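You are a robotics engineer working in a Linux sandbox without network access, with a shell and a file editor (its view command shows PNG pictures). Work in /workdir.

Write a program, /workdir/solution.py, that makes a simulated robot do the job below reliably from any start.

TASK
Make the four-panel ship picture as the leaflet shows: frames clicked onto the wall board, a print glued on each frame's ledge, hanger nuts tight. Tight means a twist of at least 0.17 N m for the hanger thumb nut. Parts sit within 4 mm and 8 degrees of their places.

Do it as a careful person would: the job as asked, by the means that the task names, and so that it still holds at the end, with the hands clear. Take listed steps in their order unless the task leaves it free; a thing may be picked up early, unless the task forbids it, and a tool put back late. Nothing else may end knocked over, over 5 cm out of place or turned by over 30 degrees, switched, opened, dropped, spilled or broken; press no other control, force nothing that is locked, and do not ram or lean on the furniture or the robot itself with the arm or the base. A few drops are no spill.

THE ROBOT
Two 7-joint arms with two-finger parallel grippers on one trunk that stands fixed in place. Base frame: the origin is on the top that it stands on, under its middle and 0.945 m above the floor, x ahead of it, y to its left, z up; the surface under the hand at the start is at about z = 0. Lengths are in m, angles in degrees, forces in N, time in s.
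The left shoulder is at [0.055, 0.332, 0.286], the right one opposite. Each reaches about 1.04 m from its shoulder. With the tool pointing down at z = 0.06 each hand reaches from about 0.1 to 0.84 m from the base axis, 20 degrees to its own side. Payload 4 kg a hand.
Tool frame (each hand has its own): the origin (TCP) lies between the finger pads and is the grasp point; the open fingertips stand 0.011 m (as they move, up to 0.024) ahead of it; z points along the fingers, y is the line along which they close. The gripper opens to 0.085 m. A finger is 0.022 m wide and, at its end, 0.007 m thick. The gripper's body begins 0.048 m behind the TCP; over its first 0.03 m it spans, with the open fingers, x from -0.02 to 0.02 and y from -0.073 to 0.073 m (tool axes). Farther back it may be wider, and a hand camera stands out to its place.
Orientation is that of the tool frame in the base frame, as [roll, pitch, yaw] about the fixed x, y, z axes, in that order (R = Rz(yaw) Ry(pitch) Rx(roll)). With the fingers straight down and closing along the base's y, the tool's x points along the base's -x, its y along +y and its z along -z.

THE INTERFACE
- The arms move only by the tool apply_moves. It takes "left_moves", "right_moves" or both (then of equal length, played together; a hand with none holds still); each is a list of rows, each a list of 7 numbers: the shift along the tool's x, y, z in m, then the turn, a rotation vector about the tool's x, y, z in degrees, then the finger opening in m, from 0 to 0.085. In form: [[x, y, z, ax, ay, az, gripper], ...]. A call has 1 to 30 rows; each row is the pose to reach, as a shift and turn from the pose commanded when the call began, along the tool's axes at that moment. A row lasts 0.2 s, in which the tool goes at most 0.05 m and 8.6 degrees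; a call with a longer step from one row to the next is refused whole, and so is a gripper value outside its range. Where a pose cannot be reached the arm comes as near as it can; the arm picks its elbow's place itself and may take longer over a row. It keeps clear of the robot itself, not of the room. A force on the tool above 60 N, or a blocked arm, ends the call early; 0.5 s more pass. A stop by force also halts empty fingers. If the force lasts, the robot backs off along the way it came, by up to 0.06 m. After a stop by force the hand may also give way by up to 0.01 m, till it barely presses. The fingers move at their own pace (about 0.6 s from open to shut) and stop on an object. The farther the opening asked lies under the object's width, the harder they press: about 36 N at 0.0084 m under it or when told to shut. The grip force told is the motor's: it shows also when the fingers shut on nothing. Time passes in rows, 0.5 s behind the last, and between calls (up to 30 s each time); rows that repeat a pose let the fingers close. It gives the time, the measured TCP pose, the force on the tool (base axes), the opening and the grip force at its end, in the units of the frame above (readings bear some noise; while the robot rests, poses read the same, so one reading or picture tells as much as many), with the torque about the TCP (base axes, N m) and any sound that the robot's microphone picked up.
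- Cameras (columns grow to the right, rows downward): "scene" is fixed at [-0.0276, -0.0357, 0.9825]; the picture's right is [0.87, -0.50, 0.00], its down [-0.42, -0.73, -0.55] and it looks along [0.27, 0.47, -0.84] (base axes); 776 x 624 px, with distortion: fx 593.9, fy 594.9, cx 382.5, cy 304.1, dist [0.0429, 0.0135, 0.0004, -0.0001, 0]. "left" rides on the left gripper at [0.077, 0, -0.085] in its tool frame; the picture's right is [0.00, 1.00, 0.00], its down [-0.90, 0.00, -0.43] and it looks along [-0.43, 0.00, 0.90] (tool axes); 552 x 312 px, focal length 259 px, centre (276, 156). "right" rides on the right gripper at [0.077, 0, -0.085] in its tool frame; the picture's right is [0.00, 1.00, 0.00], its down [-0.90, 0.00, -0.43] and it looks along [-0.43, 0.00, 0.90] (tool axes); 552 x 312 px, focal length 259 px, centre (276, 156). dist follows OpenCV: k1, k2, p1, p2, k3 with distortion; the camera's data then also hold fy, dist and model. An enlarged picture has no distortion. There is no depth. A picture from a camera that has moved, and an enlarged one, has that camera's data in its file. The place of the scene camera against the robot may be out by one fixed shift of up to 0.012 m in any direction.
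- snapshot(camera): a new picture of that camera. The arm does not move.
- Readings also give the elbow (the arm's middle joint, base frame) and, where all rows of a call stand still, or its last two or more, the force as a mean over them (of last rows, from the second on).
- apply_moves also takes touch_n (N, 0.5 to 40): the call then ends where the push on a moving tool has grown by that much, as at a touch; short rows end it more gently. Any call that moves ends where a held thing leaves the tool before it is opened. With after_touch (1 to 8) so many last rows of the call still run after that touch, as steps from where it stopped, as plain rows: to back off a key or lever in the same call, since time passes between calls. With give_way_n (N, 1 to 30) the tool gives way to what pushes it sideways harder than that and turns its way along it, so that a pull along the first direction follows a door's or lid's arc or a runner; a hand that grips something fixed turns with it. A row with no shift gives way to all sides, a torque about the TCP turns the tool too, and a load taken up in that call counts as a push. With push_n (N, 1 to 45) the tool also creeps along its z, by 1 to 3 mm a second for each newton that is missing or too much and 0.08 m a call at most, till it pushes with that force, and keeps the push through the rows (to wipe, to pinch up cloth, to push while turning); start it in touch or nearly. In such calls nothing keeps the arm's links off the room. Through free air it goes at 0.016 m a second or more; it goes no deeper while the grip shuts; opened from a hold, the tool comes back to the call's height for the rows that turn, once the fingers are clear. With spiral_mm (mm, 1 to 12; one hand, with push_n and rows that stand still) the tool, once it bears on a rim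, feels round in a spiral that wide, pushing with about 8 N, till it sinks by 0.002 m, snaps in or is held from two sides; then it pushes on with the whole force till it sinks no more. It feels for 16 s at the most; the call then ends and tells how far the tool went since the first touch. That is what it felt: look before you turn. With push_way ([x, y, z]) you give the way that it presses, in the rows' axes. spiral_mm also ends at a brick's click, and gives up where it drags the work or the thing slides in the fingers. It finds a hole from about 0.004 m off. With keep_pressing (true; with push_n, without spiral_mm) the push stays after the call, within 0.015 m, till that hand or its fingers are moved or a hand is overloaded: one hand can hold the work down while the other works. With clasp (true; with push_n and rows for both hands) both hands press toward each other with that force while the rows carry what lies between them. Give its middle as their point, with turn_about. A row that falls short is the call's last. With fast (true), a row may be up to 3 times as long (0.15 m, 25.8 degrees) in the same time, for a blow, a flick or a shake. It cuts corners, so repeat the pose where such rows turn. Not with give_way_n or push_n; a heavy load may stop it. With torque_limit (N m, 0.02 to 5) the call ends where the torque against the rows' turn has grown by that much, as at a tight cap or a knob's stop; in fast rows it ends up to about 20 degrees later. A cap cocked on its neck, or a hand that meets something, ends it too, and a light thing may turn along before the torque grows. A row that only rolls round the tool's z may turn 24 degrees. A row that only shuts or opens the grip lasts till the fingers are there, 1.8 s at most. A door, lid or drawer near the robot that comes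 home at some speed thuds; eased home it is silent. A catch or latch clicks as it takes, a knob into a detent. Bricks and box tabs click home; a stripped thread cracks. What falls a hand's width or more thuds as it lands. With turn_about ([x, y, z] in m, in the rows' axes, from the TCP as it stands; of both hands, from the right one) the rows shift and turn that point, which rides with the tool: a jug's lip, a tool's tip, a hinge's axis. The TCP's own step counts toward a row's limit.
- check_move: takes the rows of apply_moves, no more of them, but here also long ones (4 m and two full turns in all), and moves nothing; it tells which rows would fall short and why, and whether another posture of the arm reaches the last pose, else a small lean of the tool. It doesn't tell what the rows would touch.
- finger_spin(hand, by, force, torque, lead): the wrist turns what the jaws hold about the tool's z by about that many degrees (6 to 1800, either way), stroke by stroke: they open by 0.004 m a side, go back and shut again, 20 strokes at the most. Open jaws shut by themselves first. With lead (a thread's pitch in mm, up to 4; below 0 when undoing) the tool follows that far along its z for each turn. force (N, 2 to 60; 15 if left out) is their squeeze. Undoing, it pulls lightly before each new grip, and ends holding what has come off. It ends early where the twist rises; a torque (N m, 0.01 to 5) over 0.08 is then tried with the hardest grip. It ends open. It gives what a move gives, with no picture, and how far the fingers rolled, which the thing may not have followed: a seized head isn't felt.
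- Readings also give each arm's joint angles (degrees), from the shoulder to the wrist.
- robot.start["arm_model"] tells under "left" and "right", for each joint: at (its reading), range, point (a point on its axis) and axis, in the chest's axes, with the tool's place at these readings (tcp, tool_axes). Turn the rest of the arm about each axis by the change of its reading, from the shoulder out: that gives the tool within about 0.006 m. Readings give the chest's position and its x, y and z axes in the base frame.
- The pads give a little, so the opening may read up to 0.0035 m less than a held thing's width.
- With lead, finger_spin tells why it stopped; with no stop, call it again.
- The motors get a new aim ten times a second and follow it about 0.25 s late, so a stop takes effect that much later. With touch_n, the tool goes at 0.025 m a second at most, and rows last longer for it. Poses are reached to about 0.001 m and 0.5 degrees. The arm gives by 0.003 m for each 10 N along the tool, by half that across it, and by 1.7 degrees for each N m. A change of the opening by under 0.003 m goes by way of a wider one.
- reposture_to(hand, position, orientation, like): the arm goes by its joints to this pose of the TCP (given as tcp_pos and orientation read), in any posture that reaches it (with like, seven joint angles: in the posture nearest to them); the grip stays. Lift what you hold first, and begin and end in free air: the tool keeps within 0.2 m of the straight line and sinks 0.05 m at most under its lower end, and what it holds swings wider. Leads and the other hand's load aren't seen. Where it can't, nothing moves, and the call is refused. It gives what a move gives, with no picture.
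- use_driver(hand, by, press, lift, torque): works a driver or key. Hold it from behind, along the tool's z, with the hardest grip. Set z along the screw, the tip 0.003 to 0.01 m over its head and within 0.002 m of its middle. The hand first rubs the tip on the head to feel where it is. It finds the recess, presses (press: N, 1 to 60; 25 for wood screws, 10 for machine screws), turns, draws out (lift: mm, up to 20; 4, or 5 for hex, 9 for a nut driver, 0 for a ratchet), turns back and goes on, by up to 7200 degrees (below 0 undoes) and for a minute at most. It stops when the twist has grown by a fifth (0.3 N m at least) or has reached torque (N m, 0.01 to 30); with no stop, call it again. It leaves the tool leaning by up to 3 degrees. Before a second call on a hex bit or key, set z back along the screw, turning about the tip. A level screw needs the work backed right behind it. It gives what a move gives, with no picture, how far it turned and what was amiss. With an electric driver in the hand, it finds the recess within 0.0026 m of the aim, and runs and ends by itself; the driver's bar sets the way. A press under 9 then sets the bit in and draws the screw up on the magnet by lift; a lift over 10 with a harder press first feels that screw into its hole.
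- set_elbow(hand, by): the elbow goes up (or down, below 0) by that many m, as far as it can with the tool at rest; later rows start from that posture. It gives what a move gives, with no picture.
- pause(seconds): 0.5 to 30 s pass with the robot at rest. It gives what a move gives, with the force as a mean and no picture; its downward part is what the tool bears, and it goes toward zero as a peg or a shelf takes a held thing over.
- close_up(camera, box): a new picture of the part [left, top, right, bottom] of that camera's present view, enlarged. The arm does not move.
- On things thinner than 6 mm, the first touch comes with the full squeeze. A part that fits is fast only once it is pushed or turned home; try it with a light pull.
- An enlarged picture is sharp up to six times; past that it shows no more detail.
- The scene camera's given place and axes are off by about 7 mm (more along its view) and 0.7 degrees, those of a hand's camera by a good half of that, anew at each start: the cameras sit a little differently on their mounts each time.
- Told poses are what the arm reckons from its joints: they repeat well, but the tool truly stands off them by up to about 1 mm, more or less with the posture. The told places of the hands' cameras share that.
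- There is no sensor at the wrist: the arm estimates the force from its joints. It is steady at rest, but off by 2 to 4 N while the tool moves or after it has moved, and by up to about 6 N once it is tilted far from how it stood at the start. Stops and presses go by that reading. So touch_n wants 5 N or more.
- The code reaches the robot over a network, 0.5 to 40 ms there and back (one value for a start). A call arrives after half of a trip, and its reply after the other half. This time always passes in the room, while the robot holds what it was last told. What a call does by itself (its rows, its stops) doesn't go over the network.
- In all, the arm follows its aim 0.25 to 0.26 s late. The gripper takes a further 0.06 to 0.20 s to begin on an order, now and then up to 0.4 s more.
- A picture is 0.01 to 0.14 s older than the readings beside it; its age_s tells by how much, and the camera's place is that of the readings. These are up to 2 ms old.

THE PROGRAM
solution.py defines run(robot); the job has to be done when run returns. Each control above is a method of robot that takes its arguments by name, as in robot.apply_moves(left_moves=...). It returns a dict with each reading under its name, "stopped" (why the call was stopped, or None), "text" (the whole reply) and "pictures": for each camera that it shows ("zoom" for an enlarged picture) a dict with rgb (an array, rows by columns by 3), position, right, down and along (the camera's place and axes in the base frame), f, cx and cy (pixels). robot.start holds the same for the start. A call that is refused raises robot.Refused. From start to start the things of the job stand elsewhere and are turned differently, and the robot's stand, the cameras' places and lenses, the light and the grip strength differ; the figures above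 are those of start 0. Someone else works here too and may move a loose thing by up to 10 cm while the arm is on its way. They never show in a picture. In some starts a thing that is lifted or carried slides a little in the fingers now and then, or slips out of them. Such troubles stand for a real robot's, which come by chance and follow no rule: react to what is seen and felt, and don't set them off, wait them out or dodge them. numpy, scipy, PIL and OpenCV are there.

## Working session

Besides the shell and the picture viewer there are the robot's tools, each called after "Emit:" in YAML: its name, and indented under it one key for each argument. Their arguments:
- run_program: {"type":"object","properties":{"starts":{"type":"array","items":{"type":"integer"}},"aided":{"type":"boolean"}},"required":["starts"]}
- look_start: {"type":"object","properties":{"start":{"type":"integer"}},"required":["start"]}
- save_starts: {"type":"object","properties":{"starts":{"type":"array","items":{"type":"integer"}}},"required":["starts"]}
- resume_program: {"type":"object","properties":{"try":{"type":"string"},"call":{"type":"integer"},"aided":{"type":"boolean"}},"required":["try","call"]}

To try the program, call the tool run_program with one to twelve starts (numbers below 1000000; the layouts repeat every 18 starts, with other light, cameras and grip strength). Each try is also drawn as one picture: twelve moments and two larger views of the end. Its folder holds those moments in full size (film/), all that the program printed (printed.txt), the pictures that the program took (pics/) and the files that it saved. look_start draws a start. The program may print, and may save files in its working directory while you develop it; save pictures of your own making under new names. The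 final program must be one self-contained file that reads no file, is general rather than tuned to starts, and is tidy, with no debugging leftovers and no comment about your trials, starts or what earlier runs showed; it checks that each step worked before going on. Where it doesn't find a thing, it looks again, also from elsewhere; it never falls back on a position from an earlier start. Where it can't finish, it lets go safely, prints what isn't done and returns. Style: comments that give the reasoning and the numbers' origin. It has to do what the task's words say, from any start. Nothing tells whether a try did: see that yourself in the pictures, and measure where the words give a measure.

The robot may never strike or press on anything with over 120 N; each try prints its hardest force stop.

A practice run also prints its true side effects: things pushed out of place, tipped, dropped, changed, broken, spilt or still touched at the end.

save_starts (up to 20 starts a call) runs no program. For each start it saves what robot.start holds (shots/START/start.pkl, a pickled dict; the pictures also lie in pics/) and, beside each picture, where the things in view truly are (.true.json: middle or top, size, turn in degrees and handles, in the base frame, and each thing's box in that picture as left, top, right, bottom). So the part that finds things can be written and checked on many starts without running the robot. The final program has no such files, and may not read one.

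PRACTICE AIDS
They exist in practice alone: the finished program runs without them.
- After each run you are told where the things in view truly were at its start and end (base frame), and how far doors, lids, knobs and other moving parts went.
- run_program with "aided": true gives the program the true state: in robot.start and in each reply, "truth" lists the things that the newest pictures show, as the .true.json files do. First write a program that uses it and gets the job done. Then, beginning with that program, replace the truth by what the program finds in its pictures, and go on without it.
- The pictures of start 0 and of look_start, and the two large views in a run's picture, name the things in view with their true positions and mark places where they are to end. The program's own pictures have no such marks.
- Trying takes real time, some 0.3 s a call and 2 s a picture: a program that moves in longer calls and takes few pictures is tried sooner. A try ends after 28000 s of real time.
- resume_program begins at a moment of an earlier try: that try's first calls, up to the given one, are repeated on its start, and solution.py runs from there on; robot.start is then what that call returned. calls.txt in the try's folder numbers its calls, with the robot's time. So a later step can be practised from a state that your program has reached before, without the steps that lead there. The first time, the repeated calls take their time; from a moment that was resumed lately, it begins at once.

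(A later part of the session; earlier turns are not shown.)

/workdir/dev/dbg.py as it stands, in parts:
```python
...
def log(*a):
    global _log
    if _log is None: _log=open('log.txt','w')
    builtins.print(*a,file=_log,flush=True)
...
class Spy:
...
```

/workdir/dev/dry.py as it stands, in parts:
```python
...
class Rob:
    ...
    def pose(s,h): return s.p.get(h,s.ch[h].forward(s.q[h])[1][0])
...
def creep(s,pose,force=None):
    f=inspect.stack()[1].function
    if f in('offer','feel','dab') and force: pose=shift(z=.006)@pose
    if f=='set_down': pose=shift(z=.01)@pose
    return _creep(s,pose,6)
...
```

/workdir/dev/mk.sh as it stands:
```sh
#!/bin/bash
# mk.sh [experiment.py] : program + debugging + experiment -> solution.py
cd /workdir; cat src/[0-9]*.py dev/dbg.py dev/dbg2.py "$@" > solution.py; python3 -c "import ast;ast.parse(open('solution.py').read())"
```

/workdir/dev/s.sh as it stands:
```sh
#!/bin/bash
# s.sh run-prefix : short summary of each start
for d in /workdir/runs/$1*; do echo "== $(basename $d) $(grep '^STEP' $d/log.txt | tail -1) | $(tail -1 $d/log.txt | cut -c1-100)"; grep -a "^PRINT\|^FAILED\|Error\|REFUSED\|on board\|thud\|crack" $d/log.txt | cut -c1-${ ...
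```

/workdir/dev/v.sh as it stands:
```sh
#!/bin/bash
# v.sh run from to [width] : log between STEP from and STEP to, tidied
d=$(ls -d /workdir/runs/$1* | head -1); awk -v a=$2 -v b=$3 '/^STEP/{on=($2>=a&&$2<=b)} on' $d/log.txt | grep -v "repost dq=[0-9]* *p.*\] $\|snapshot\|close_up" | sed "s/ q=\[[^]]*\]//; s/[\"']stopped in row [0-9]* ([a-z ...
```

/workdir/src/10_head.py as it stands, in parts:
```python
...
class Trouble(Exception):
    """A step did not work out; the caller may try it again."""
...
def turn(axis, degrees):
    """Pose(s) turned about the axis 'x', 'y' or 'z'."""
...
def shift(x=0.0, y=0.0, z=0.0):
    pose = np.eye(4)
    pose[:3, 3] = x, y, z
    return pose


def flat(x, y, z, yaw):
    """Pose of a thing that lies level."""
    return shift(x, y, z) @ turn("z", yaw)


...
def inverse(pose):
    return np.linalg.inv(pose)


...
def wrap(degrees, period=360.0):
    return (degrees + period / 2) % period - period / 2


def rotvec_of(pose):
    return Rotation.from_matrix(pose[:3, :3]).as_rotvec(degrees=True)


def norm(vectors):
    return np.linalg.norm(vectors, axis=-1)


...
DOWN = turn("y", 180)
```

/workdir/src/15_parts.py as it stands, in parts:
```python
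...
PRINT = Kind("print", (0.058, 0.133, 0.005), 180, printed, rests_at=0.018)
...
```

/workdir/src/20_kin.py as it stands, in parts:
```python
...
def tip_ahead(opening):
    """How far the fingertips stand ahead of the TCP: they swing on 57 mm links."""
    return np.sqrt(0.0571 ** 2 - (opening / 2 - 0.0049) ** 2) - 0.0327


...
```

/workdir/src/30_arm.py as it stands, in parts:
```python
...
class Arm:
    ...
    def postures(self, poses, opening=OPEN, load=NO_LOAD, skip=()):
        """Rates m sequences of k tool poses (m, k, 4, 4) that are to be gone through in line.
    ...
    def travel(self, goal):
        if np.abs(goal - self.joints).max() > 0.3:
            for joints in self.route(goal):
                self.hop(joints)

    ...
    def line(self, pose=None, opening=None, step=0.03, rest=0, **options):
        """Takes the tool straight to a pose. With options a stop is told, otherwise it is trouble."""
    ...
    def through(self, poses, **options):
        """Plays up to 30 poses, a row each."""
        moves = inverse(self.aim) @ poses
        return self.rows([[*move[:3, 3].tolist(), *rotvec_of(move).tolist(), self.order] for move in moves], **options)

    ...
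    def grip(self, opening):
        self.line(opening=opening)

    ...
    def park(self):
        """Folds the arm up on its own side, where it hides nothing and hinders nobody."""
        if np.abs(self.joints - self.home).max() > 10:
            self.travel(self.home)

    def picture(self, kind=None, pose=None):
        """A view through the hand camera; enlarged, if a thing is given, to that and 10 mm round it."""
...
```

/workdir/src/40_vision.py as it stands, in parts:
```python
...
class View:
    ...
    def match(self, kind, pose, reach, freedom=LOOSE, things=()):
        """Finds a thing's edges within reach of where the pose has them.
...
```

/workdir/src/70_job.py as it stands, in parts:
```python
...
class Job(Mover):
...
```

Emit:
resume_program:
  try: "030_start36"
  call: 237
  aided: true

```text
start 36: the program ran to its end; ended at 514 s after 43 calls; force stops 0; side effects: none; picture: runs/031_start36/film.png
truly, at the start (base frame, m): wall board middle [0.318, 0.5, 0.015], turned -90.0 degrees; rock print middle [0.482, 0.13, 0.021], turned -92.0 degrees; bow print middle [0.318, 0.135, 0.021], turned -92.0 degrees; stern print middle [0.479, 0.04, 0.021], turned -92.0 degrees; wave print middle [0.315, 0.045, 0.021], turned -92.0 degrees; brass wall hanger middle [0.133, 0.565, 0.002], turned 54.0 degrees; brass wall hanger middle [0.171, 0.74, 0.002], turned -70.0 degrees; small box frame middle [0.228, 0.851, 0.011], turned -123.0 degrees; small box frame middle [0.379, 0.996, 0.011], turned -2.0 degrees; small box frame middle [0.495, 0.797, 0.011], turned -86.0 degrees; small box frame middle [0.505, 0.951, 0.011], turned 4.0 degrees; hanger thumb nut middle [0.134, 0.235, 0.007], turned -34.0 degrees; hanger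 thumb nut middle [0.186, 0.298, 0.007], turned 174.0 degrees; ship picture leaflet middle [0.533, 0.455, 0.133], turned -90.0 degrees; print rest middle [0.398, 0.087, 0.009], turned -92.0 degrees; small glue bottle middle [0.381, 0.228, 0.063], turned -95.0 degrees
truly, at the end (base frame, m): wall board middle [0.319, 0.503, 0.015], turned -90.0 degrees; rock print middle [0.205, 0.32, 0.02], turned -137.0 degrees; bow print middle [0.318, 0.135, 0.021], turned -92.0 degrees; stern print middle [0.479, 0.04, 0.021], turned -92.0 degrees; wave print middle [0.315, 0.045, 0.021], turned -92.0 degrees; brass wall hanger middle [0.133, 0.565, 0.002], turned 54.0 degrees; brass wall hanger middle [0.171, 0.74, 0.002], turned -70.0 degrees; small box frame middle [0.3, 0.637, 0.025], turned -90.0 degrees; small box frame middle [0.301, 0.459, 0.025], turned 90.0 degrees; small box frame middle [0.301, 0.548, 0.025], turned -90.0 degrees; small box frame middle [0.301, 0.37, 0.025], turned 90.0 degrees; hanger thumb nut middle [0.134, 0.235, 0.007], turned -34.0 degrees; hanger thumb nut middle [0.182, 0.291, 0.007], turned -172.0 degrees; hanger rest middle [0.32, 0.732, 0.005], turned 0.0 degrees
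truly, parts that move: fifth turn button turns from 0 (shut) to 110 (open) degrees: 0 at the start, 0 to 0 on the way, 0 at the end
```

```bash
cd /workdir; dev/s.sh 031; dev/v.sh 031 7 9
```

```text
== 031_start36 STEP 7 lay the rock print call 237 t 432 | END 7 21
PRINT lay the rock print: the left arm was stopped: stopped in row 3 (left hand): the held thing left the tool; the commanded pose is now the measured one
PRINT lay the rock print: the left arm was stopped: stopped (left hand): the held thing left the tool; the commanded pose is now the measured one
PRINT lay the rock print: the rock print is out of reach
PRINT lay the rock print: the rock print is out of reach
PRINT lay the rock print: the rock print is out of reach
FAILED
    ~on board: [('box', -134, -19, 25, 0, 0), ('box', 44, -18, 25, -180, 0), ('box', -45, -18, 25, 0, 0), ('box', 133, -18, 25, -180, 0)]
STEP 7 lay the rock print call 237 t 432
    ~pick rock print at [0.481,0.13,0.02] left cost 17 tilt 0 final True
  #240 l t=439 1r[0,0,0,0,0,0,70.0]  p=[155.6,589.6,368.7] f=[0.2,1.6,0.7] w=70.0 gf=0.1 
  #243 l t=446 1r[0.1,-0.3,0,0,0,0,70.0]  p=[481.2,130.8,118.2] f=[-0.1,0.1,1.3] w=70.0 gf=0.1 
    ~pick print n=90 share=1.00 d=[0.8,1.3,0.1] r=[0,-1.5,0.0] | vs truth [0.4,-0.6,-0.4] yaw 0.1 tilt 1/0
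  #245 l t=447 2r[1.2,0.9,50.0,0,0,0,70.0]  p=[482.4,130.1,67.7] f=[1.0,1.4,1.1] w=70.0 gf=0.1 
    ~pick print n=90 share=1.00 d=[-0.1,0.5,0.7] r=[0.1,-1.1,0.1] | vs truth [0.8,-0.5,0.2] yaw 0.2 tilt 1/0
  #247 l t=449 8r[0.2,-0.1,30.0,0,0,-0.1,70.0] T6 p=[482.6,130.0,38.3] f=[0.2,-0.2,0.8] w=70.0 gf=0.0 
  #248 l t=450 1r[0,0,0,0,0,0,54.0]  p=[482.5,130.0,38.3] f=[-0.3,0,0.8] w=58.0 gf=15.3 
  #249 l t=452 3r[0,0,-60.0,0,0,0,54.0]  p=[482.4,129.9,98.2] f=[1.2,0.5,-0.3] w=54.4 gf=0.0 ['row 3 (left hand): the held thing left the tool; the commanded pose is now the measured one']
PRINT lay the rock print: the left arm was stopped: row 3 (left hand): the held thing left the tool; the commanded pose is now the measured one
  #250 l t=453 4r[0,0,0,0,0,0,54.0]  p=[482.3,129.9,98.2] f=[1.1,1.2,0.3] w=54.4 gf=0.1 
  #251 r t=455 4r[0,0,0,0,0,0,70.0]  p=[156.6,-589.1,368.4] f=[-0.5,-0.4,-1.7] w=70.4 gf=0.1 
    ~inspect print n=101 share=0.93 d=[-0.7,-1.3,2.4] r=[0.3,-1.7,-0.2] | vs truth [-0.7,0.4,-1.1] yaw -0.1 tilt 2/0
    ~inspect print n=101 share=0.99 d=[0.2,-0.1,0.8] r=[-0.4,1.8,0.1] | vs truth [-0.8,0.2,-0.3] yaw -0.0 tilt 0/0
    ~pick rock print at [0.481,0.13,0.02] left cost 8 tilt 0 final True
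  #254 l t=461 1r[0,0,0,0,0,0,70.0]  p=[456.7,85.2,100.2] f=[-1.1,1.1,0.6] w=70.4 gf=0.1 
  #256 l t=467 1r[0.1,-0.3,0,0,0,0,70.0]  p=[481.3,130.9,118.1] f=[0.1,0.5,1.1] w=70.4 gf=0.0 
    ~pick print n=90 share=1.00 d=[0.4,1.3,0.1] r=[-0.1,-1.3,-0.0] | vs truth [0.5,-0.2,-0.4] yaw -0.1 tilt 1/0
  #258 l t=468 2r[1.1,0.4,50.0,0,0,0,70.0]  p=[482.8,129.9,68.2] f=[0.5,0.7,1.9] w=70.4 gf=0.0 
    ~pick print n=90 share=0.99 d=[0.1,0.3,0.4] r=[0,-1.0,0.1] | vs truth [0.6,-0.3,-0.1] yaw 0.0 tilt 1/0
  #260 l t=470 8r[0.1,0.1,30.0,0,0,0,70.0] T6 p=[482.5,130.3,38.0] f=[-0.2,-0.2,1.9] w=70.4 gf=0.2 
  #261 l t=471 1r[0,0,0,0,0,0,54.0]  p=[482.5,130.3,38.3] f=[-0.2,-0.1,1.7] w=58.0 gf=15.6 
  #262 l t=472 2r[0,0,-60.0,0,0,0,54.0]  p=[481.9,130.2,98.5] f=[0.7,-0.3,0.8] w=58.0 gf=14.6 
  #264 l t=478 repost dq=9  p=[230.2,363.7,154.5] f=[1.4,0.2,1.3] w=53.6 gf=0.0 ['stopped (left hand): the held thing left the tool; the commanded pose is now the measured one']
PRINT lay the rock print: the left arm was stopped: stopped (left hand): the held thing left the tool; the commanded pose is now the measured one
  #265 l t=480 4r[0,0,0,0,0,0,54.0]  p=[230.9,363.5,154.7] f=[0.5,0.6,0.7] w=53.6 gf=0.2 
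  #266 r t=481 4r[0,0,0,0,0,0,70.0]  p=[156.5,-589.1,368.3] f=[-0.1,-1.2,-1.5] w=70.4 gf=0.2 
    ~inspect print n=70 share=0.36 d=[9.7,10.6,-0.3] r=[1.9,-0.1,2.1] | vs truth [26.9,23.8,-17.8] yaw 30.8 tilt 2/37
    ~inspect print n=71 share=0.37 d=[0.5,0,0.8] r=[1.4,0.4,-0.4] | vs truth [26.8,23.3,-17.0] yaw 30.4 tilt 3/37
    ~inspect print n=70 share=0.36 d=[9.7,10.6,-0.3] r=[1.9,-0.1,2.1] | vs truth [26.9,23.8,-17.8] yaw 30.8 tilt 2/37
    ~inspect print n=71 share=0.37 d=[0.5,0,0.8] r=[1.4,0.4,-0.4] | vs truth [26.8,23.3,-17.0] yaw 30.4 tilt 3/37
    ~inspect print n=72 share=0.36 d=[-6.1,7.9,-0.1] r=[0.7,0.2,-1.1] | vs truth [29.2,39.6,-2.6] yaw 27.6 tilt 1/37
    ~inspect print n=70 share=0.30 d=[-1.2,-0.6,0.2] r=[-0.7,4.1,0.5] | vs truth [29.1,40.9,-2.4] yaw 28.1 tilt 4/37
    ~inspect print n=91 share=0.24 d=[-4.9,11.2,0.4] r=[2.1,0,2.2] | vs truth [31.7,37.3,18.9] yaw 30.9 tilt 2/37
    ~inspect print n=90 share=0.30 d=[0,1.9,0.1] r=[-0.6,-3.5,1.8] | vs truth [33.5,36.9,19.1] yaw 32.6 tilt 4/37
    ~inspect print n=100 share=0.54 d=[-11.7,4.3,0.6] r=[-2.5,0,-1.3] | vs truth [8.5,-0.4,1.1] yaw -0.1 tilt 2/37
    ~inspect print n=100 share=0.55 d=[0,0,-0.1] r=[-0.4,0.7,-0.0] | vs truth [8.5,-0.5,1.0] yaw -0.2 tilt 3/37
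    ~inspect print n=104 share=0.58 d=[-6.7,0.9,-0.6] r=[-0.4,-0.7,-1.1] | vs truth [2.9,-1.4,-18.1] yaw 0.1 tilt 1/37
    ~inspect print n=103 share=0.69 d=[-0.2,-1.5,-0.4] r=[-0.5,-1.7,0.1] | vs truth [2.0,-0.1,-18.5] yaw 0.2 tilt 3/37
    ~inspect print n=100 share=0.53 d=[-11.3,4.4,-0.4] r=[0.7,1.2,-1.1] | vs truth [8.3,-0.7,-2.9] yaw 0.1 tilt 1/37
    ~inspect print n=100 share=0.57 d=[0,0.9,-0.0] r=[-0.2,0.1,-0.0] | vs truth [9.0,-1.4,-2.9] yaw 0.1 tilt 1/37
    ~inspect print n=106 share=0.42 d=[1.5,9.4,-1.7] r=[1.1,-1.7,-1.5] | vs truth [2.4,-13.3,16.8] yaw -0.3 tilt 2/37
    ~inspect print n=106 share=0.42 d=[-0.2,1.3,-0.8] r=[0.5,0.2,-0.1] | vs truth [3.4,-14.2,16.1] yaw -0.4 tilt 2/37
PRINT lay the rock print: the rock print is out of reach
  #273 l t=498 4r[0,0,0,0,0,0,54.0]  p=[246.8,340.9,118.1] f=[0.8,-0.3,1.4] w=53.6 gf=0.0 
  #274 r t=500 4r[0,0,0,0,0,0,70.0]  p=[156.7,-589.0,368.4] f=[-1.0,0.3,-0.7] w=70.4 gf=0.0 
PRINT lay the rock print: the rock print is out of reach
  #275 l t=503 4r[0,0,0,0,0,0,54.0]  p=[246.8,340.9,118.1] f=[1.1,0,1.1] w=53.6 gf=0.0 
  #276 r t=504 4r[0,0,0,0,0,0,70.0]  p=[156.7,-589.0,368.3] f=[-1.0,0.5,-0.7] w=70.4 gf=0.1 
PRINT lay the rock print: the rock print is out of reach
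FAILED
  #277 l t=507 4r[0,0,0,0,0,0,54.0]  p=[246.8,340.9,118.1] f=[0.6,0,1.2] w=53.6 gf=0.1 
  #278 r t=508 4r[0,0,0,0,0,0,70.0]  p=[156.7,-589.0,368.3] f=[-0.8,0.4,-1.0] w=70.4 gf=0.1 
    ~on board: [('box',-134,-19,25,0,0),('box',44,-18,25,-180,0),('box',-45,-18,25,0,0),('box',133,-18,25,-180,0)]
END 7 21
```

```bash
cd /workdir; grep -n "def tip_ahead" -A6 src/20_kin.py; grep -l "54.0\]" runs/0[012]*/log.txt; for r in 016 017 018 019 020; do echo == $r; grep -a -B3 -A6 "54.0\]" runs/$r*/log.txt | cut -c1-200 | head -24; done
```

```text
5:def tip_ahead(opening):
6-    """How far the fingertips stand ahead of the TCP: they swing on 57 mm links."""
7-    return np.sqrt(0.0571 ** 2 - (opening / 2 - 0.0049) ** 2) - 0.0327
8-
9-
10-class Chain:
11-    """One arm's joints. Stretched upright, their axes alternate between z and y."""
runs/014_start0/log.txt
runs/015_start0/log.txt
== 016
== 017
== 018
== 019
== 020
```

View /workdir/runs/031_start36/film.png

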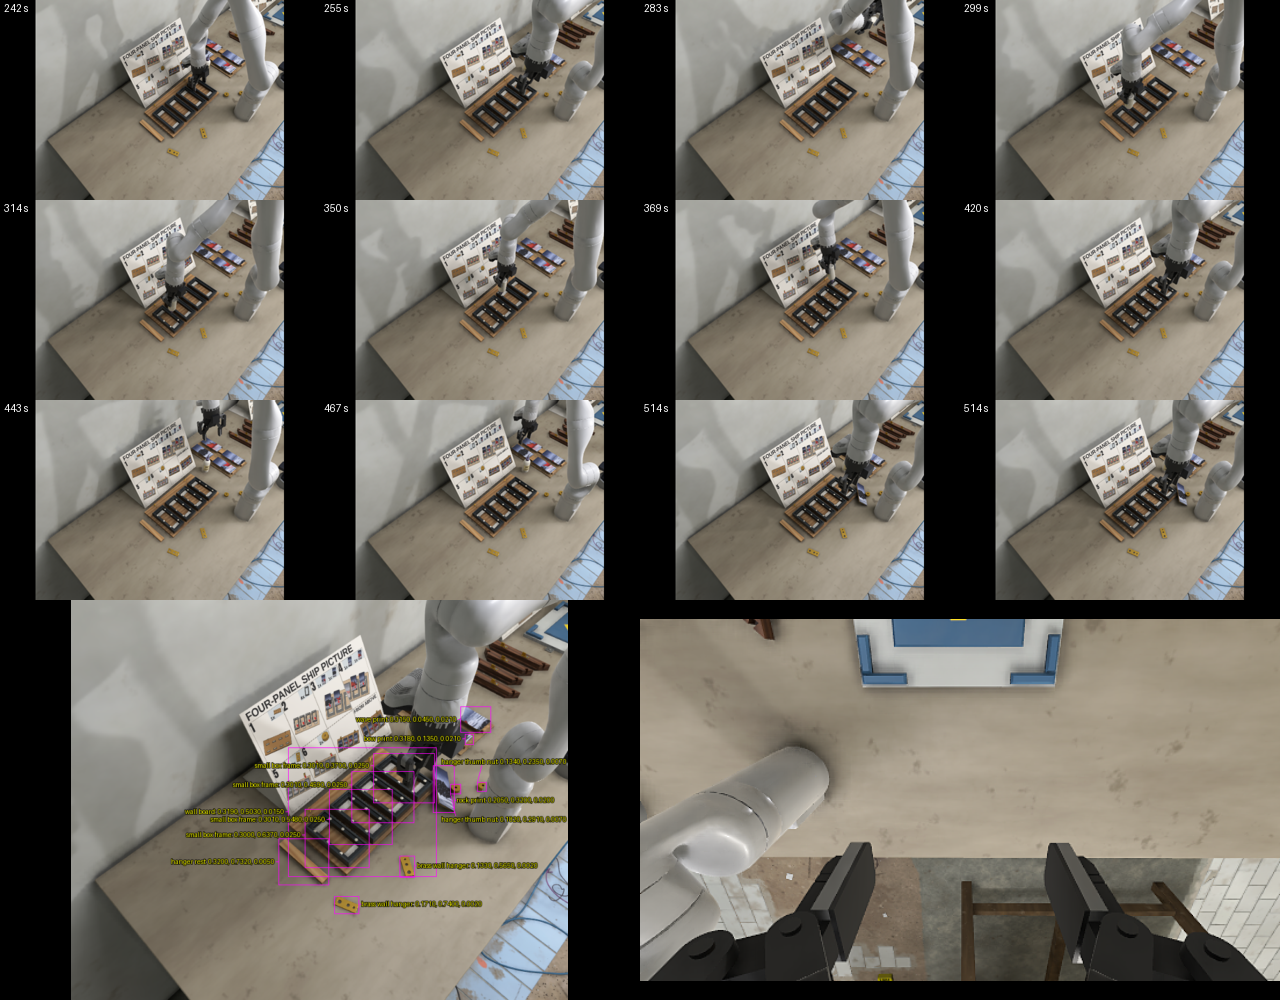

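```bash
cd /workdir; tail -8 runs/031*/log.txt | cut -c1-250; for r in 014 015; do echo == $r; grep -a -B3 -A6 "54.0\]" runs/$r*/log.txt | cut -c1-190 | head -50; done; cat dev/xl.py | head -60
```

```text
PRINT lay the rock print: the rock print is out of reach
FAILED
  #277 l t=507 apply_ 4r[0.0, 0.0, 0.0, 0.0, 0.0, -0.0, 54.0]  p=[246.8, 340.9, 118.1] f=[0.6, 0.0, 1.2] w=53.6 gf=0.1 q=[-14, 15, -2, 136, -6, 44, 166] 
  #278 r t=508 apply_ 4r[0.0, 0.0, 0.0, 0.0, 0.0, -0.0, 70.0]  p=[156.7, -589.0, 368.3] f=[-0.8, 0.4, -1.0] w=70.4 gf=0.1 q=[-70, -5, 0, 100, 0, 85, 70] 
  #279 l t=514 repost dq=5  p=[155.2, 589.9, 367.7] f=[1.3, -0.5, 0.6] w=53.6 gf=0.1 q=[-65, -5, 4, 100, 0, 85, 70] 
  #280 snapshot scene
    ~on board: [('box', -134, -19, 25, 0, 0), ('box', 44, -18, 25, -180, 0), ('box', -45, -18, 25, 0, 0), ('box', 133, -18, 25, -180, 0)]
END 7 21
== 014
  #56 l t=283 repost dq=2  p=[440.3, 286.0, 138.3] f=[-0.2, -0.3, 0.6] w=60.1 gf=0.0 q=[-4, 33, -3, 99, -10, 65, 149] 
  #57 l t=285 repost dq=3  p=[481.7, 129.8, 119.1] f=[-0.6, -0.3, -0.4] w=60.1 gf=0.1 q=[23, 34, -3, 98, 2, 49, 155] 
  #58 l t=286 apply_ 4r[-0.3, 0.2, 79.9, -0.0, -0.0, 0.0, 70.0]  p=[482.1, 129.7, 39.4] f=[-0.2, -1.0, 0.5] w=69.8 gf=0.1 q=[23, 42, -3, 102, 4, 37, 153] 
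  #59 l t=287 apply_ 1r[0.0, 0.0, -0.0, 0.0, 0.0, 0.0, 54.0]  p=[482.1, 129.8, 39.7] f=[-1.2, -0.1, 1.1] w=58.1 gf=10.6 q=[23, 42, -3, 102, 4, 37, 153] 
  #60 l t=289 apply_ 3r[0.0, 0.0, -80.0, 0.0, 0.0, 0.0, 54.0]  p=[481.8, 129.9, 120.1] f=[-1.4, -0.2, -0.2] w=53.8 gf=0.1 q=[23, 33, -3, 98, 2, 49, 155] ['stopped in row 3 (left hand): the h
== 015
  #1 l t=286 repost dq=0  p=[481.9, 129.5, 118.2] f=[-0.6, -0.2, 1.6] w=60.1 gf=0.0 q=[25, 34, 0, 98, 0, 48, 156] 
  #2 l t=287 apply_ 4r[-0.3, 0.2, 79.9, -0.0, -0.0, 0.0, 70.0]  p=[481.8, 129.8, 37.6] f=[-0.6, 0.1, 1.0] w=69.8 gf=0.0 q=[26, 42, 1, 102, -1, 37, 157] 
  #3 l t=288 apply_ 1r[0.0, -0.0, -0.0, 0.0, 0.0, 0.0, 54.0]  p=[481.9, 129.9, 37.7] f=[-1.2, -0.5, 0.7] w=58.1 gf=11.5 q=[26, 42, 1, 102, -1, 36, 157] 
  #4 l t=289 apply_ 4r[0.0, 0.0, -10.0, 0.0, 0.0, 0.0, 54.0]  p=[481.5, 130.0, 48.3] f=[0.0, -0.7, 0.0] w=58.1 gf=11.6 q=[26, 40, 0, 102, 0, 38, 157] 
  #5 snapshot left
   TRUTH [('rock print', [0.482, 0.13, 0.031], -92.0, 1), ('stern print', [0.479, 0.04, 0.021], -92.0, 0)]
  #6 l t=290 apply_ 3r[0.0, 0.0, -70.0, 0.0, 0.0, 0.0, 54.0]  p=[482.3, 129.9, 118.2] f=[0.4, -0.8, -1.1] w=58.1 gf=11.1 q=[25, 34, -1, 98, 0, 48, 156] 
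  #7 l t=294 repost dq=4  p=[373.9, 132.5, 504.4] f=[0.5, 0.1, -0.2] w=58.1 gf=11.4 q=[7, -7, 2, 88, -34, 85, 166] 
  #8 l t=296 repost dq=1  p=[504.5, 524.7, 323.1] f=[-1.0, -0.1, 0.6] w=58.1 gf=11.8 q=[-33, 18, 1, 84, -17, 71, 136] 
  #9 l t=298 repost dq=0  p=[227.8, 850.7, 111.8] f=[-1.3, -0.6, 0.4] w=58.1 gf=11.7 q=[-72, 43, 0, 81, 0, 56, 106] 
  #10 l t=300 apply_ 4r[-0.3, -0.1, 63.9, -0.0, -0.0, 0.0, 54.0]  p=[227.7, 850.9, 47.4] f=[-0.2, -0.2, 0.6] w=58.1 gf=11.7 q=[-72, 48, 0, 84, 0, 48, 106] 
  #11 snapshot left
   TRUTH [('rock print', [0.228, 0.851, 0.031], 57.0, 1)]
  #12 l t=302 apply_ 6r[-0.0, -0.0, 12.0, -0.0, 0.0, 0.0, 54.0] {'touch_n': 5} p=[227.6, 850.8, 40.7] f=[0.3, -1.7, 0.8] w=58.1 gf=11.7 q=[-72, 49, 0, 84, 0, 47, 106] ["stopped in row 6 (lef
  #13 snapshot left
   TRUTH [('rock print', [0.228, 0.851, 0.024], 57.0, 1)]
  #14 l t=302 apply_ 1r[0.0, -0.0, 0.0, 0.0, -0.0, -0.0, 64.0]  p=[227.6, 850.8, 40.6] f=[-0.1, -1.4, 0.4] w=64.4 gf=0.1 q=[-72, 49, 0, 84, 0, 47, 106] 
  #15 l t=304 apply_ 2r[0.1, 0.0, -30.0, 0.0, -0.0, -0.0, 64.0]  p=[228.0, 851.2, 71.3] f=[-0.2, -0.2, 1.4] w=64.4 gf=0.0 q=[-72, 46, 0, 83, 0, 51, 105] 
  #16 snapshot left
   TRUTH [('rock print', [0.228, 0.851, 0.02], 57.0, 0)]
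--
  #19 l t=310 repost dq=1  p=[434.0, 204.0, 364.6] f=[0.6, 0.7, -0.5] w=64.4 gf=0.0 q=[6, -5, -19, 106, 10, 55, 124] 
  #20 l t=312 repost dq=2  p=[317.4, 135.3, 118.6] f=[-0.1, 0.1, 0.8] w=64.4 gf=0.0 q=[19, 21, -22, 124, 13, 37, 131] 
  #21 l t=314 apply_ 4r[-0.3, 0.1, 79.9, 0.0, -0.0, -0.0, 70.0]  p=[318.8, 135.2, 39.4] f=[-0.4, -0.6, 0.3] w=70.6 gf=0.1 q=[26, 32, -15, 129, 22, 21, 123] 
  #22 l t=315 apply_ 1r[0.0, -0.0, 0.0, 0.0, 0.0, 0.0, 54.0]  p=[318.5, 135.0, 38.8] f=[-2.1, -0.6, 1.0] w=58.1 gf=13.6 q=[26, 33, -14, 129, 22, 21, 123] 
  #23 l t=317 apply_ 4r[0.0, 0.0, -10.0, 0.0, 0.0, 0.0, 54.0]  p=[318.6, 134.9, 49.1] f=[-0.9, -1.5, -0.2] w=58.1 gf=13.7 q=[25, 31, -16, 128, 21, 23, 124] 
  #24 snapshot left
   TRUTH [('bow print', [0.318, 0.135, 0.032], -92.0, 1), ('wave print', [0.315, 0.045, 0.021], -92.0, 0)]
  #25 l t=318 apply_ 3r[0.0, 0.0, -70.0, 0.0, 0.0, 0.0, 54.0]  p=[318.0, 135.0, 118.7] f=[-1.0, 0.1, -1.8] w=58.1 gf=13.5 q=[19, 21, -22, 124, 13, 37, 131] 
  #26 l t=320 repost dq=5  p=[501.6, 215.8, 379.0] f=[-0.1, 0.0, -0.4] w=58.1 gf=13.9 q=[5, -1, -23, 106, 29, 46, 128] 
  #27 l t=324 repost dq=2  p=[463.0, 640.6, 291.3] f=[-0.6, -0.9, 0.8] w=58.1 gf=14.1 q=[-32, 18, -7, 92, 25, 58, 94] 
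  #28 l t=326 repost dq=2  p=[77.4, 864.1, 193.6] f=[-1.3, 0.2, 1.9] w=58.1 gf=13.6 q=[-71, 38, 7, 78, 21, 69, 60] 
  #29 l t=329 repost dq=0  p=[494.9, 796.6, 113.4] f=[-1.2, -0.1, 0.3] w=58.1 gf=14.2 q=[-47, 54, 0, 56, 0, 70, 43] 
  #30 l t=330 apply_ 4r[-0.1, -0.3, 63.9, 0.0, 0.0, 0.0, 54.0]  p=[494.8, 796.4, 48.3] f=[0.1, -0.1, -0.2] w=58.1 gf=14.0 q=[-47, 59, 0, 59, 0, 62, 43] 
  #31 snapshot left
   TRUTH [('bow print', [0.496, 0.797, 0.031], 94.0, 1)]
  #32 l t=332 apply_ 6r[-0.0, 0.0, 12.0, 0.0, -0.0, -0.0, 54.0] {'touch_n': 5} p=[495.2, 797.3, 40.8] f=[0.5, -0.4, 1.5] w=58.1 gf=13.5 q=[-47, 59, 0, 59, 0, 62, 43] ["stopped in row 6 (left
  #33 snapshot left
   TRUTH [('bow print', [0.496, 0.797, 0.024], 94.0, 1)]
  #34 l t=333 apply_ 1r[0.0, -0.0, 0.0, 0.0, 0.0, -0.0, 64.0]  p=[495.1, 797.3, 40.6] f=[-0.5, -0.3, 1.8] w=64.4 gf=0.0 q=[-47, 59, 0, 59, 0, 61, 43] 
  #35 l t=334 apply_ 2r[0.0, -0.0, -30.0, 0.0, 0.0, -0.0, 64.0]  p=[494.9, 797.3, 70.9] f=[-0.1, 2.2, 1.8] w=64.4 gf=0.1 q=[-47, 57, 0, 58, 0, 65, 43] 
  #36 snapshot left
   TRUTH [('bow print', [0.496, 0.797, 0.02], 94.0, 0)]
def setup(robot,s=0):
    resumed(robot,s); robot=Spy(robot); room=Room(); L,R=[Arm(robot,h,room) for h in('left','right')]
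    room.leaflet=flat(.445,.5,0,0); return robot,room,L,R
def side(az,dip,roll=0): return turn('z',az)@turn('y',90+dip)@turn('z',180+roll)
def goto(a,seqs,opening=None,skip=(),extra=0):
    c,q=a.postures(seqs,a.opening if opening is None else opening,NO_LOAD,skip); c=c+extra; i=c.argmin()
    if not np.isfinite(c[i]): raise Trouble('no posture')
    a.travel(q[i]); return np.array(seqs[i]),i
def bottle_balls(G): return np.array([[*carry(inverse(G),[0,0,z]),r] for z,r in((.018,.026),(.045,.022),(.07,.022),(.095,.013),(.12,.006))])
def handover(A,B,Ga):
    Hs=[shift(x,y,z)@turn('z',az)@turn('y',90+dep)@turn('z',roll) for x in(.3,.38) for y in(-.05,.05) for z in(.28,.36) for az in(-120,-90,-60) for dep in(0,25) for roll in(-40,0,40)]
    ca,qa=A.postures([[H@Ga@shift(z=-.13),H@Ga] [::-1] for H in Hs],.06,skip=[B])
    Gs=[flat(0,0,.012,r) for r in(90,-90)]
    cb,qb=B.postures([[H@G@shift(z=-.13),H@G] for H in Hs for G in Gs],.06,skip=[A])
    k=(cb+np.repeat(ca,2)).argmin(); log('handover',k,cb[k],ca[k//2],Hs[k//2][:3,2:].T)
    return Hs[k//2],Gs[k%2],qa[k//2],qb[k]
FRAMES=[(0.228,0.851,-123),(0.495,0.797,-86),(0.379,0.996,-2)]
def dabs(L,F,pts,z=.017):
    S,i=goto(L,[[F@shift(0,0,z+h)@turn('z',r)@turn('y',t)@shift(z=.113)@DOWN for h in(.07,0)] for r in range(0,360,45) for t in(0,15,-15)],extra=np.tile([0,5,5],8))
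    G=inverse(F@shift(0,0,z+.07))@S[0]
    for u,v in pts:
        L.line(F@shift(u,v,z+.012)@G); L.line(shift(z=-.02)@L.aim,step=.003,touch_n=5); L.rise(.014)
    L.rise(.06); L.robot.snapshot(camera='left')
def layp(L,P,F,press,depth=.004,g=.054):
    G=shift(z=.0025-depth+tip_ahead(.058))@turn("z",90)@DOWN
    S,i=goto(L,[[shift(z=h)@P@turn('z',r)@G for h in(.08,0)] for r in(0,180)])
    L.line(S[1],.07,rest=1); L.grip(g); L.rise(.01,step=.003); tr2(L,"print"); L.rise(.07); L.load=box_balls(inverse(G),(.058,.133,.005))
    S,i=goto(L,[[shift(z=h)@F@shift(z=.0245)@turn('z',r)@G for h in(.07,0)] for r in(0,180)])
    L.line(shift(z=.006)@S[1],rest=1); tr2(L,'print')
    L.line(shift(z=-.006)@S[1],step=.002,touch_n=5); tr2(L,'print')
    L.grip(.064); L.load=NO_LOAD; L.rise(.03); tr2(L,'print')
    if press:
        L.line(opening=.03); L.line(shift(z=-.04)@L.aim,step=.004,touch_n=5); L.line(rest=10,push_n=press); L.rise(.04); tr2(L,'print')
    L.rise(.04)
def tr2(a,name):
    a.robot.snapshot(camera=a.side); log('   TRUTH',[(t['name'],t['centre'],t.get('yaw'),t.get('tilt')) for t in truths(a.robot,name) if norm(np.array(t['centre'])-a.pose[:3,3])<.1])
def invert(L,F):
    G=shift(z=.0236)@turn('z',90)@DOWN
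    S,i=goto(L,[[shift(z=h)@F@turn('z',r)@G for h in(.08,0)] for r in(0,180)]); q0=L.joints
    L.line(S[1],.085,rest=1); L.grip(0); L.rise(.08); L.load=box_balls(inverse(G)@shift(z=.011),(.073,.148,.022))
    q=L.joints.copy(); q[1:7]=[-10,0,70,0,-45,q[6]]; L.travel(q); log('tool z',L.pose[:3,2]); L.line(rest=4); tr2(L,'print'); tr2(L,'frame')
    L.travel(q0); tr2(L,'print');L.line(shift(z=.001)@S[1]); L.grip(.085); L.load=NO_LOAD; L.rise(.08)
```

```bash
cd /workdir; cat > dev/x_slip.py <<'E'
def run(robot):
  try:
    robot=Spy(robot); job=Job(robot); L,R=job.arms; job.room.leaflet=flat(.445,.5,0,0); R.park()
    L.tint=np.ones(3)*120
    def tp(name):
        L.picture(); return [u for u in robot.truth if u['name']==name][0]
    names=['rock print','stern print','bow print','wave print']; at={'rock print':(.482,.13),'stern print':(.479,.04),'bow print':(.318,.135),'wave print':(.315,.045)}
    for rep in range(2):
     for depth,g in ((.0042,.054),(.0042,0.05),(.0055,.054),(.008,.054),(.0042,.056),(.012,.054)):
      while names:
        P=flat(*at[names[0]],.0205,-92); G=shift(z=.0025-depth+tip_ahead(.058))@turn("z",90)@DOWN
        S=np.array([[shift(z=h)@P@turn('z',r)@G for h in(.08,0)] for r in(0,180)]); c,q=L.postures(S,.07); L.grip(.07); L.travel(q[c.argmin()]); r=180*c.argmin()
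        u=tp(names[0])
        if u['tilt']<2 and abs(u['centre'][2]-.021)<.0015 and abs(wrap(u['yaw']+92))<10 and norm(np.array(u['centre'][:2])-at[names[0]])<.02: break
        names.pop(0)
      else: return
      P=flat(*u['centre'][:2],.0205,u['yaw']); T=P@turn('z',r)@G
      L.line(shift(z=.02)@T); L.creep(T); L.grip(g); z0=L.pose[2,3]; H=inverse(L.pose)@P; out=[]
      def see():
          v=L.picture(PRINT,L.pose@H); u=[u for u in robot.truth if u['name']==names[0]][0]
          try: _,p,s=v.match(PRINT,v.tool@H,.004); d=inverse(v.tool@H)@p; out.append((round(d[2,3]*1e3,1),round(rotvec_of(d)[0],1),round((u['centre'][2]-L.pose[2,3]+z0-.0205)*1e3)))
          except Trouble: out.append(None)
      gf=L.squeeze
      try:
          see(); L.line(shift(z=.04)@T); see()
          for k in range(3):
              L.through([shift(x,y,z)@T for x,y,z in((0,0,.07),(0,0,.1),(-.03,0,.1),(-.03,.03,.08),(0,.03,.06),(0,0,.04),(0,0,.04))*3]); 
              if 'left the tool' in L.text: raise Trouble('left')
              see()
          L.line(shift(z=.01)@T); L.creep(shift(z=-.003)@T); res='ok'
      except Trouble as e: res='LOST'
      log('RESULT',names[0],'depth',depth,'g',g,'z0 %.1f'%(z0*1e3),'gf',gf,res,out)
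      L.grip(.07); L.line(shift(z=.08)@T)
  except Exception: log(traceback.format_exc())
E
dev/mk.sh dev/x_slip.py
```

```text
(no output)
```

Emit:
run_program:
  starts: [36,0,54,72,90]
  aided: true

```text
start 36: the program ran to its end; ended at 268 s after 202 calls; force stops 0; side effects: none; picture: runs/032_start36/film.png
truly, at the start (base frame, m): wall board middle [0.318, 0.5, 0.015], turned -90.0 degrees; rock print middle [0.482, 0.13, 0.021], turned -92.0 degrees; bow print middle [0.318, 0.135, 0.021], turned -92.0 degrees; stern print middle [0.479, 0.04, 0.021], turned -92.0 degrees; wave print middle [0.315, 0.045, 0.021], turned -92.0 degrees; brass wall hanger middle [0.133, 0.565, 0.002], turned 54.0 degrees; brass wall hanger middle [0.171, 0.74, 0.002], turned -70.0 degrees; small box frame middle [0.228, 0.851, 0.011], turned -123.0 degrees; small box frame middle [0.379, 0.996, 0.011], turned -2.0 degrees; small box frame middle [0.495, 0.797, 0.011], turned -86.0 degrees; small box frame middle [0.505, 0.951, 0.011], turned 4.0 degrees; hanger thumb nut middle [0.134, 0.235, 0.007], turned -34.0 degrees; hanger thumb nut middle [0.186, 0.298, 0.007], turned 174.0 degrees; ship picture leaflet middle [0.533, 0.455, 0.133], turned -90.0 degrees; print rest middle [0.398, 0.087, 0.009], turned -92.0 degrees; small glue bottle middle [0.381, 0.228, 0.063], turned -95.0 degrees
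truly, at the end (base frame, m): wall board middle [0.318, 0.5, 0.015], turned -90.0 degrees; rock print middle [0.486, 0.177, 0.007], turned -91.0 degrees; bow print middle [0.318, 0.135, 0.021], turned -92.0 degrees; stern print middle [0.484, 0.061, 0.019], turned -95.0 degrees; wave print middle [0.315, 0.045, 0.021], turned -92.0 degrees; brass wall hanger middle [0.133, 0.565, 0.002], turned 54.0 degrees; brass wall hanger middle [0.171, 0.74, 0.002], turned -70.0 degrees; small box frame middle [0.228, 0.851, 0.011], turned -123.0 degrees; small box frame middle [0.379, 0.996, 0.011], turned -2.0 degrees; small box frame middle [0.495, 0.797, 0.011], turned -86.0 degrees; small box frame middle [0.505, 0.951, 0.011], turned 4.0 degrees; hanger thumb nut middle [0.134, 0.235, 0.007], turned -34.0 degrees; hanger thumb nut middle [0.186, 0.298, 0.007], turned 174.0 degrees; print rest middle [0.398, 0.087, 0.009], turned -92.0 degrees; small glue bottle middle [0.381, 0.228, 0.063], turned -95.0 degrees; fifth turn button middle [0.415, -0.137, 0.026], turned to 0.0 degrees (shut 0.0, open 110.0)
truly, parts that move: second turn button turns from 0 (shut) to 110 (open) degrees: 0 at the start, 0 to 0 on the way, 0 at the end; fifth turn button turns from 0 (shut) to 110 (open) degrees: 0 at the start, 0 to 0 on the way, 0 at the end

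start 0: the program ran to its end; ended at 314 s after 232 calls; force stops 0; side effects: none; picture: runs/032_start0/film.png
truly, at the start (base frame, m): wall board middle [0.318, 0.5, 0.015], turned -90.0 degrees; rock print middle [0.482, 0.13, 0.021], turned -92.0 degrees; bow print middle [0.318, 0.135, 0.021], turned -92.0 degrees; stern print middle [0.479, 0.04, 0.021], turned -92.0 degrees; wave print middle [0.315, 0.045, 0.021], turned -92.0 degrees; brass wall hanger middle [0.133, 0.565, 0.002], turned 54.0 degrees; brass wall hanger middle [0.171, 0.74, 0.002], turned -70.0 degrees; small box frame middle [0.228, 0.851, 0.011], turned -123.0 degrees; small box frame middle [0.379, 0.996, 0.011], turned -2.0 degrees; small box frame middle [0.495, 0.797, 0.011], turned -86.0 degrees; small box frame middle [0.505, 0.951, 0.011], turned 4.0 degrees; hanger thumb nut middle [0.134, 0.235, 0.007], turned -34.0 degrees; hanger thumb nut middle [0.186, 0.298, 0.007], turned 174.0 degrees; print rest middle [0.398, 0.087, 0.009], turned -92.0 degrees; small glue bottle middle [0.381, 0.228, 0.063], turned -95.0 degrees; fourth turn button middle [0.336, -0.137, 0.026], turned to 0.0 degrees (shut 0.0, open 110.0)
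truly, at the end (base frame, m): wall board middle [0.318, 0.5, 0.015], turned -90.0 degrees; rock print middle [0.484, 0.13, 0.021], turned -92.0 degrees; bow print middle [0.318, 0.135, 0.021], turned -92.0 degrees; stern print middle [0.479, 0.04, 0.021], turned -92.0 degrees; wave print middle [0.315, 0.045, 0.021], turned -92.0 degrees; brass wall hanger middle [0.171, 0.74, 0.002], turned -70.0 degrees; small box frame middle [0.228, 0.851, 0.011], turned -123.0 degrees; small box frame middle [0.379, 0.996, 0.011], turned -2.0 degrees; small box frame middle [0.495, 0.797, 0.011], turned -86.0 degrees; small box frame middle [0.505, 0.951, 0.011], turned 4.0 degrees; hanger thumb nut middle [0.134, 0.235, 0.007], turned -34.0 degrees; hanger thumb nut middle [0.186, 0.298, 0.007], turned 174.0 degrees; print rest middle [0.398, 0.087, 0.009], turned -92.0 degrees; small glue bottle middle [0.381, 0.228, 0.063], turned -95.0 degrees; fifth turn button middle [0.415, -0.137, 0.026], turned to 0.0 degrees (shut 0.0, open 110.0); long walnut moulding middle [0.365, -0.139, 0.011], turned 0.0 degrees
truly, parts that move: fourth turn button turns from 0 (shut) to 110 (open) degrees: 0 at the start, 0 to 0 on the way, 0 at the end; second turn button turns from 0 (shut) to 110 (open) degrees: 0 at the start, 0 to 0 on the way, 0 at the end; sixth turn button turns from 0 (shut) to 110 (open) degrees: 0 at the start, 0 to 0 on the way, 0 at the end; fifth turn button turns from 0 (shut) to 110 (open) degrees: 0 at the start, 0 to 0 on the way, 0 at the end

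start 54: the program ran to its end; ended at 319 s after 232 calls; force stops 0; side effects: none; picture: runs/032_start54/film.png
truly, at the start (base frame, m): wall board middle [0.318, 0.5, 0.015], turned -90.0 degrees; rock print middle [0.482, 0.13, 0.021], turned -92.0 degrees; bow print middle [0.318, 0.135, 0.021], turned -92.0 degrees; stern print middle [0.479, 0.04, 0.021], turned -92.0 degrees; wave print middle [0.315, 0.045, 0.021], turned -92.0 degrees; brass wall hanger middle [0.132, 0.565, 0.002], turned 54.0 degrees; brass wall hanger middle [0.17, 0.741, 0.002], turned -70.0 degrees; small box frame middle [0.228, 0.851, 0.011], turned -123.0 degrees; small box frame middle [0.378, 0.996, 0.011], turned -2.0 degrees; small box frame middle [0.495, 0.797, 0.011], turned -86.0 degrees; small box frame middle [0.504, 0.951, 0.011], turned 4.0 degrees; hanger thumb nut middle [0.134, 0.235, 0.007], turned -34.0 degrees; hanger thumb nut middle [0.186, 0.298, 0.007], turned 174.0 degrees; print rest middle [0.398, 0.087, 0.009], turned -92.0 degrees; small glue bottle middle [0.381, 0.228, 0.063], turned -95.0 degrees; fourth turn button middle [0.336, -0.137, 0.026], turned to 0.0 degrees (shut 0.0, open 110.0)
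truly, at the end (base frame, m): wall board middle [0.318, 0.5, 0.015], turned -90.0 degrees; rock print middle [0.482, 0.129, 0.021], turned -92.0 degrees; bow print middle [0.318, 0.135, 0.021], turned -92.0 degrees; stern print middle [0.479, 0.04, 0.021], turned -92.0 degrees; wave print middle [0.315, 0.045, 0.021], turned -92.0 degrees; brass wall hanger middle [0.132, 0.565, 0.002], turned 54.0 degrees; brass wall hanger middle [0.17, 0.741, 0.002], turned -70.0 degrees; small box frame middle [0.228, 0.851, 0.011], turned -123.0 degrees; small box frame middle [0.378, 0.996, 0.011], turned -2.0 degrees; small box frame middle [0.495, 0.797, 0.011], turned -86.0 degrees; small box frame middle [0.504, 0.951, 0.011], turned 4.0 degrees; hanger thumb nut middle [0.134, 0.235, 0.007], turned -34.0 degrees; hanger thumb nut middle [0.186, 0.298, 0.007], turned 174.0 degrees; print rest middle [0.398, 0.087, 0.009], turned -92.0 degrees; small glue bottle middle [0.381, 0.228, 0.063], turned -95.0 degrees; fifth turn button middle [0.415, -0.137, 0.026], turned to 0.0 degrees (shut 0.0, open 110.0)
truly, parts that move: fourth turn button turns from 0 (shut) to 110 (open) degrees: 0 at the start, 0 to 0 on the way, 0 at the end; second turn button turns from 0 (shut) to 110 (open) degrees: 0 at the start, 0 to 0 on the way, 0 at the end; sixth turn button turns from 0 (shut) to 110 (open) degrees: 0 at the start, 0 to 0 on the way, 0 at the end; fifth turn button turns from 0 (shut) to 110 (open) degrees: 0 at the start, 0 to 0 on the way, 0 at the end

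start 72: the program ran to its end; ended at 319 s after 231 calls; force stops 0; side effects: none; picture: runs/032_start72/film.png
truly, at the start (base frame, m): wall board middle [0.318, 0.5, 0.015], turned -90.0 degrees; rock print middle [0.482, 0.13, 0.021], turned -92.0 degrees; bow print middle [0.318, 0.135, 0.021], turned -92.0 degrees; stern print middle [0.479, 0.04, 0.021], turned -92.0 degrees; wave print middle [0.315, 0.045, 0.021], turned -92.0 degrees; brass wall hanger middle [0.133, 0.565, 0.002], turned 54.0 degrees; brass wall hanger middle [0.171, 0.74, 0.002], turned -70.0 degrees; small box frame middle [0.228, 0.851, 0.011], turned -123.0 degrees; small box frame middle [0.379, 0.996, 0.011], turned -2.0 degrees; small box frame middle [0.495, 0.797, 0.011], turned -86.0 degrees; small box frame middle [0.505, 0.951, 0.011], turned 4.0 degrees; hanger thumb nut middle [0.186, 0.298, 0.007], turned 174.0 degrees; ship picture leaflet middle [0.533, 0.455, 0.133], turned -90.0 degrees; print rest middle [0.398, 0.087, 0.009], turned -92.0 degrees; small glue bottle middle [0.381, 0.228, 0.063], turned -95.0 degrees; fourth turn button middle [0.336, -0.137, 0.026], turned to 0.0 degrees (shut 0.0, open 110.0)
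truly, at the end (base frame, m): wall board middle [0.318, 0.5, 0.015], turned -90.0 degrees; rock print middle [0.483, 0.131, 0.021], turned -92.0 degrees; bow print middle [0.318, 0.135, 0.021], turned -92.0 degrees; stern print middle [0.479, 0.04, 0.021], turned -92.0 degrees; wave print middle [0.315, 0.045, 0.021], turned -92.0 degrees; brass wall hanger middle [0.133, 0.565, 0.002], turned 54.0 degrees; brass wall hanger middle [0.171, 0.74, 0.002], turned -70.0 degrees; small box frame middle [0.228, 0.851, 0.011], turned -123.0 degrees; small box frame middle [0.379, 0.996, 0.011], turned -2.0 degrees; small box frame middle [0.495, 0.797, 0.011], turned -86.0 degrees; small box frame middle [0.505, 0.951, 0.011], turned 4.0 degrees; hanger thumb nut middle [0.186, 0.298, 0.007], turned 174.0 degrees; print rest middle [0.398, 0.087, 0.009], turned -92.0 degrees; small glue bottle middle [0.381, 0.228, 0.063], turned -95.0 degrees; fifth turn button middle [0.415, -0.137, 0.026], turned to 0.0 degrees (shut 0.0, open 110.0); long walnut moulding middle [0.365, -0.139, 0.011], turned 0.0 degrees
truly, parts that move: fourth turn button turns from 0 (shut) to 110 (open) degrees: 0 at the start, 0 to 0 on the way, 0 at the end; second turn button turns from 0 (shut) to 110 (open) degrees: 0 at the start, 0 to 0 on the way, 0 at the end; first turn button turns from 0 (shut) to 110 (open) degrees: 0 at the start, 0 to 0 on the way, 0 at the end; fifth turn button turns from 0 (shut) to 110 (open) degrees: 0 at the start, 0 to 0 on the way, 0 at the end

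start 90: the program ran to its end; ended at 234 s after 192 calls; force stops 0; side effects: none; picture: runs/032_start90/film.png
truly, at the start (base frame, m): wall board middle [0.318, 0.5, 0.015], turned -90.0 degrees; rock print middle [0.482, 0.13, 0.021], turned -92.0 degrees; bow print middle [0.318, 0.135, 0.021], turned -92.0 degrees; stern print middle [0.479, 0.04, 0.021], turned -92.0 degrees; wave print middle [0.315, 0.045, 0.021], turned -92.0 degrees; brass wall hanger middle [0.133, 0.565, 0.002], turned 54.0 degrees; brass wall hanger middle [0.171, 0.74, 0.002], turned -70.0 degrees; small box frame middle [0.228, 0.851, 0.011], turned -123.0 degrees; small box frame middle [0.379, 0.996, 0.011], turned -2.0 degrees; small box frame middle [0.495, 0.797, 0.011], turned -86.0 degrees; small box frame middle [0.505, 0.951, 0.011], turned 4.0 degrees; hanger thumb nut middle [0.134, 0.235, 0.007], turned -34.0 degrees; hanger thumb nut middle [0.186, 0.298, 0.007], turned 174.0 degrees; print rest middle [0.398, 0.087, 0.009], turned -92.0 degrees; small glue bottle middle [0.381, 0.228, 0.063], turned -95.0 degrees; fourth turn button middle [0.336, -0.137, 0.026], turned to 0.0 degrees (shut 0.0, open 110.0)
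truly, at the end (base frame, m): wall board middle [0.318, 0.5, 0.015], turned -90.0 degrees; rock print middle [0.459, 0.166, 0.013], turned -92.0 degrees; bow print middle [0.282, 0.114, 0.019], turned -92.0 degrees; stern print middle [0.456, 0.041, 0.021], turned -92.0 degrees; wave print middle [0.314, 0.009, 0.013], turned -91.0 degrees; brass wall hanger middle [0.133, 0.565, 0.002], turned 54.0 degrees; brass wall hanger middle [0.171, 0.74, 0.002], turned -70.0 degrees; small box frame middle [0.228, 0.851, 0.011], turned -123.0 degrees; small box frame middle [0.379, 0.996, 0.011], turned -2.0 degrees; small box frame middle [0.495, 0.797, 0.011], turned -86.0 degrees; small box frame middle [0.505, 0.951, 0.011], turned 4.0 degrees; hanger thumb nut middle [0.134, 0.235, 0.007], turned -34.0 degrees; hanger thumb nut middle [0.186, 0.298, 0.007], turned 174.0 degrees; print rest middle [0.398, 0.087, 0.009], turned -92.0 degrees; fourth turn button middle [0.336, -0.137, 0.026], turned to 0.0 degrees (shut 0.0, open 110.0); small glue bottle middle [0.381, 0.228, 0.063], turned -95.0 degrees
truly, parts that move: fourth turn button turns from 0 (shut) to 110 (open) degrees: 0 at the start, 0 to 0 on the way, 0 at the end; second turn button turns from 0 (shut) to 110 (open) degrees: 0 at the start, 0 to 0 on the way, 0 at the end; first turn button turns from 0 (shut) to 110 (open) degrees: 0 at the start, 0 to 0 on the way, 0 at the end; fifth turn button turns from 0 (shut) to 110 (open) degrees: 0 at the start, 0 to 0 on the way, 0 at the end
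```

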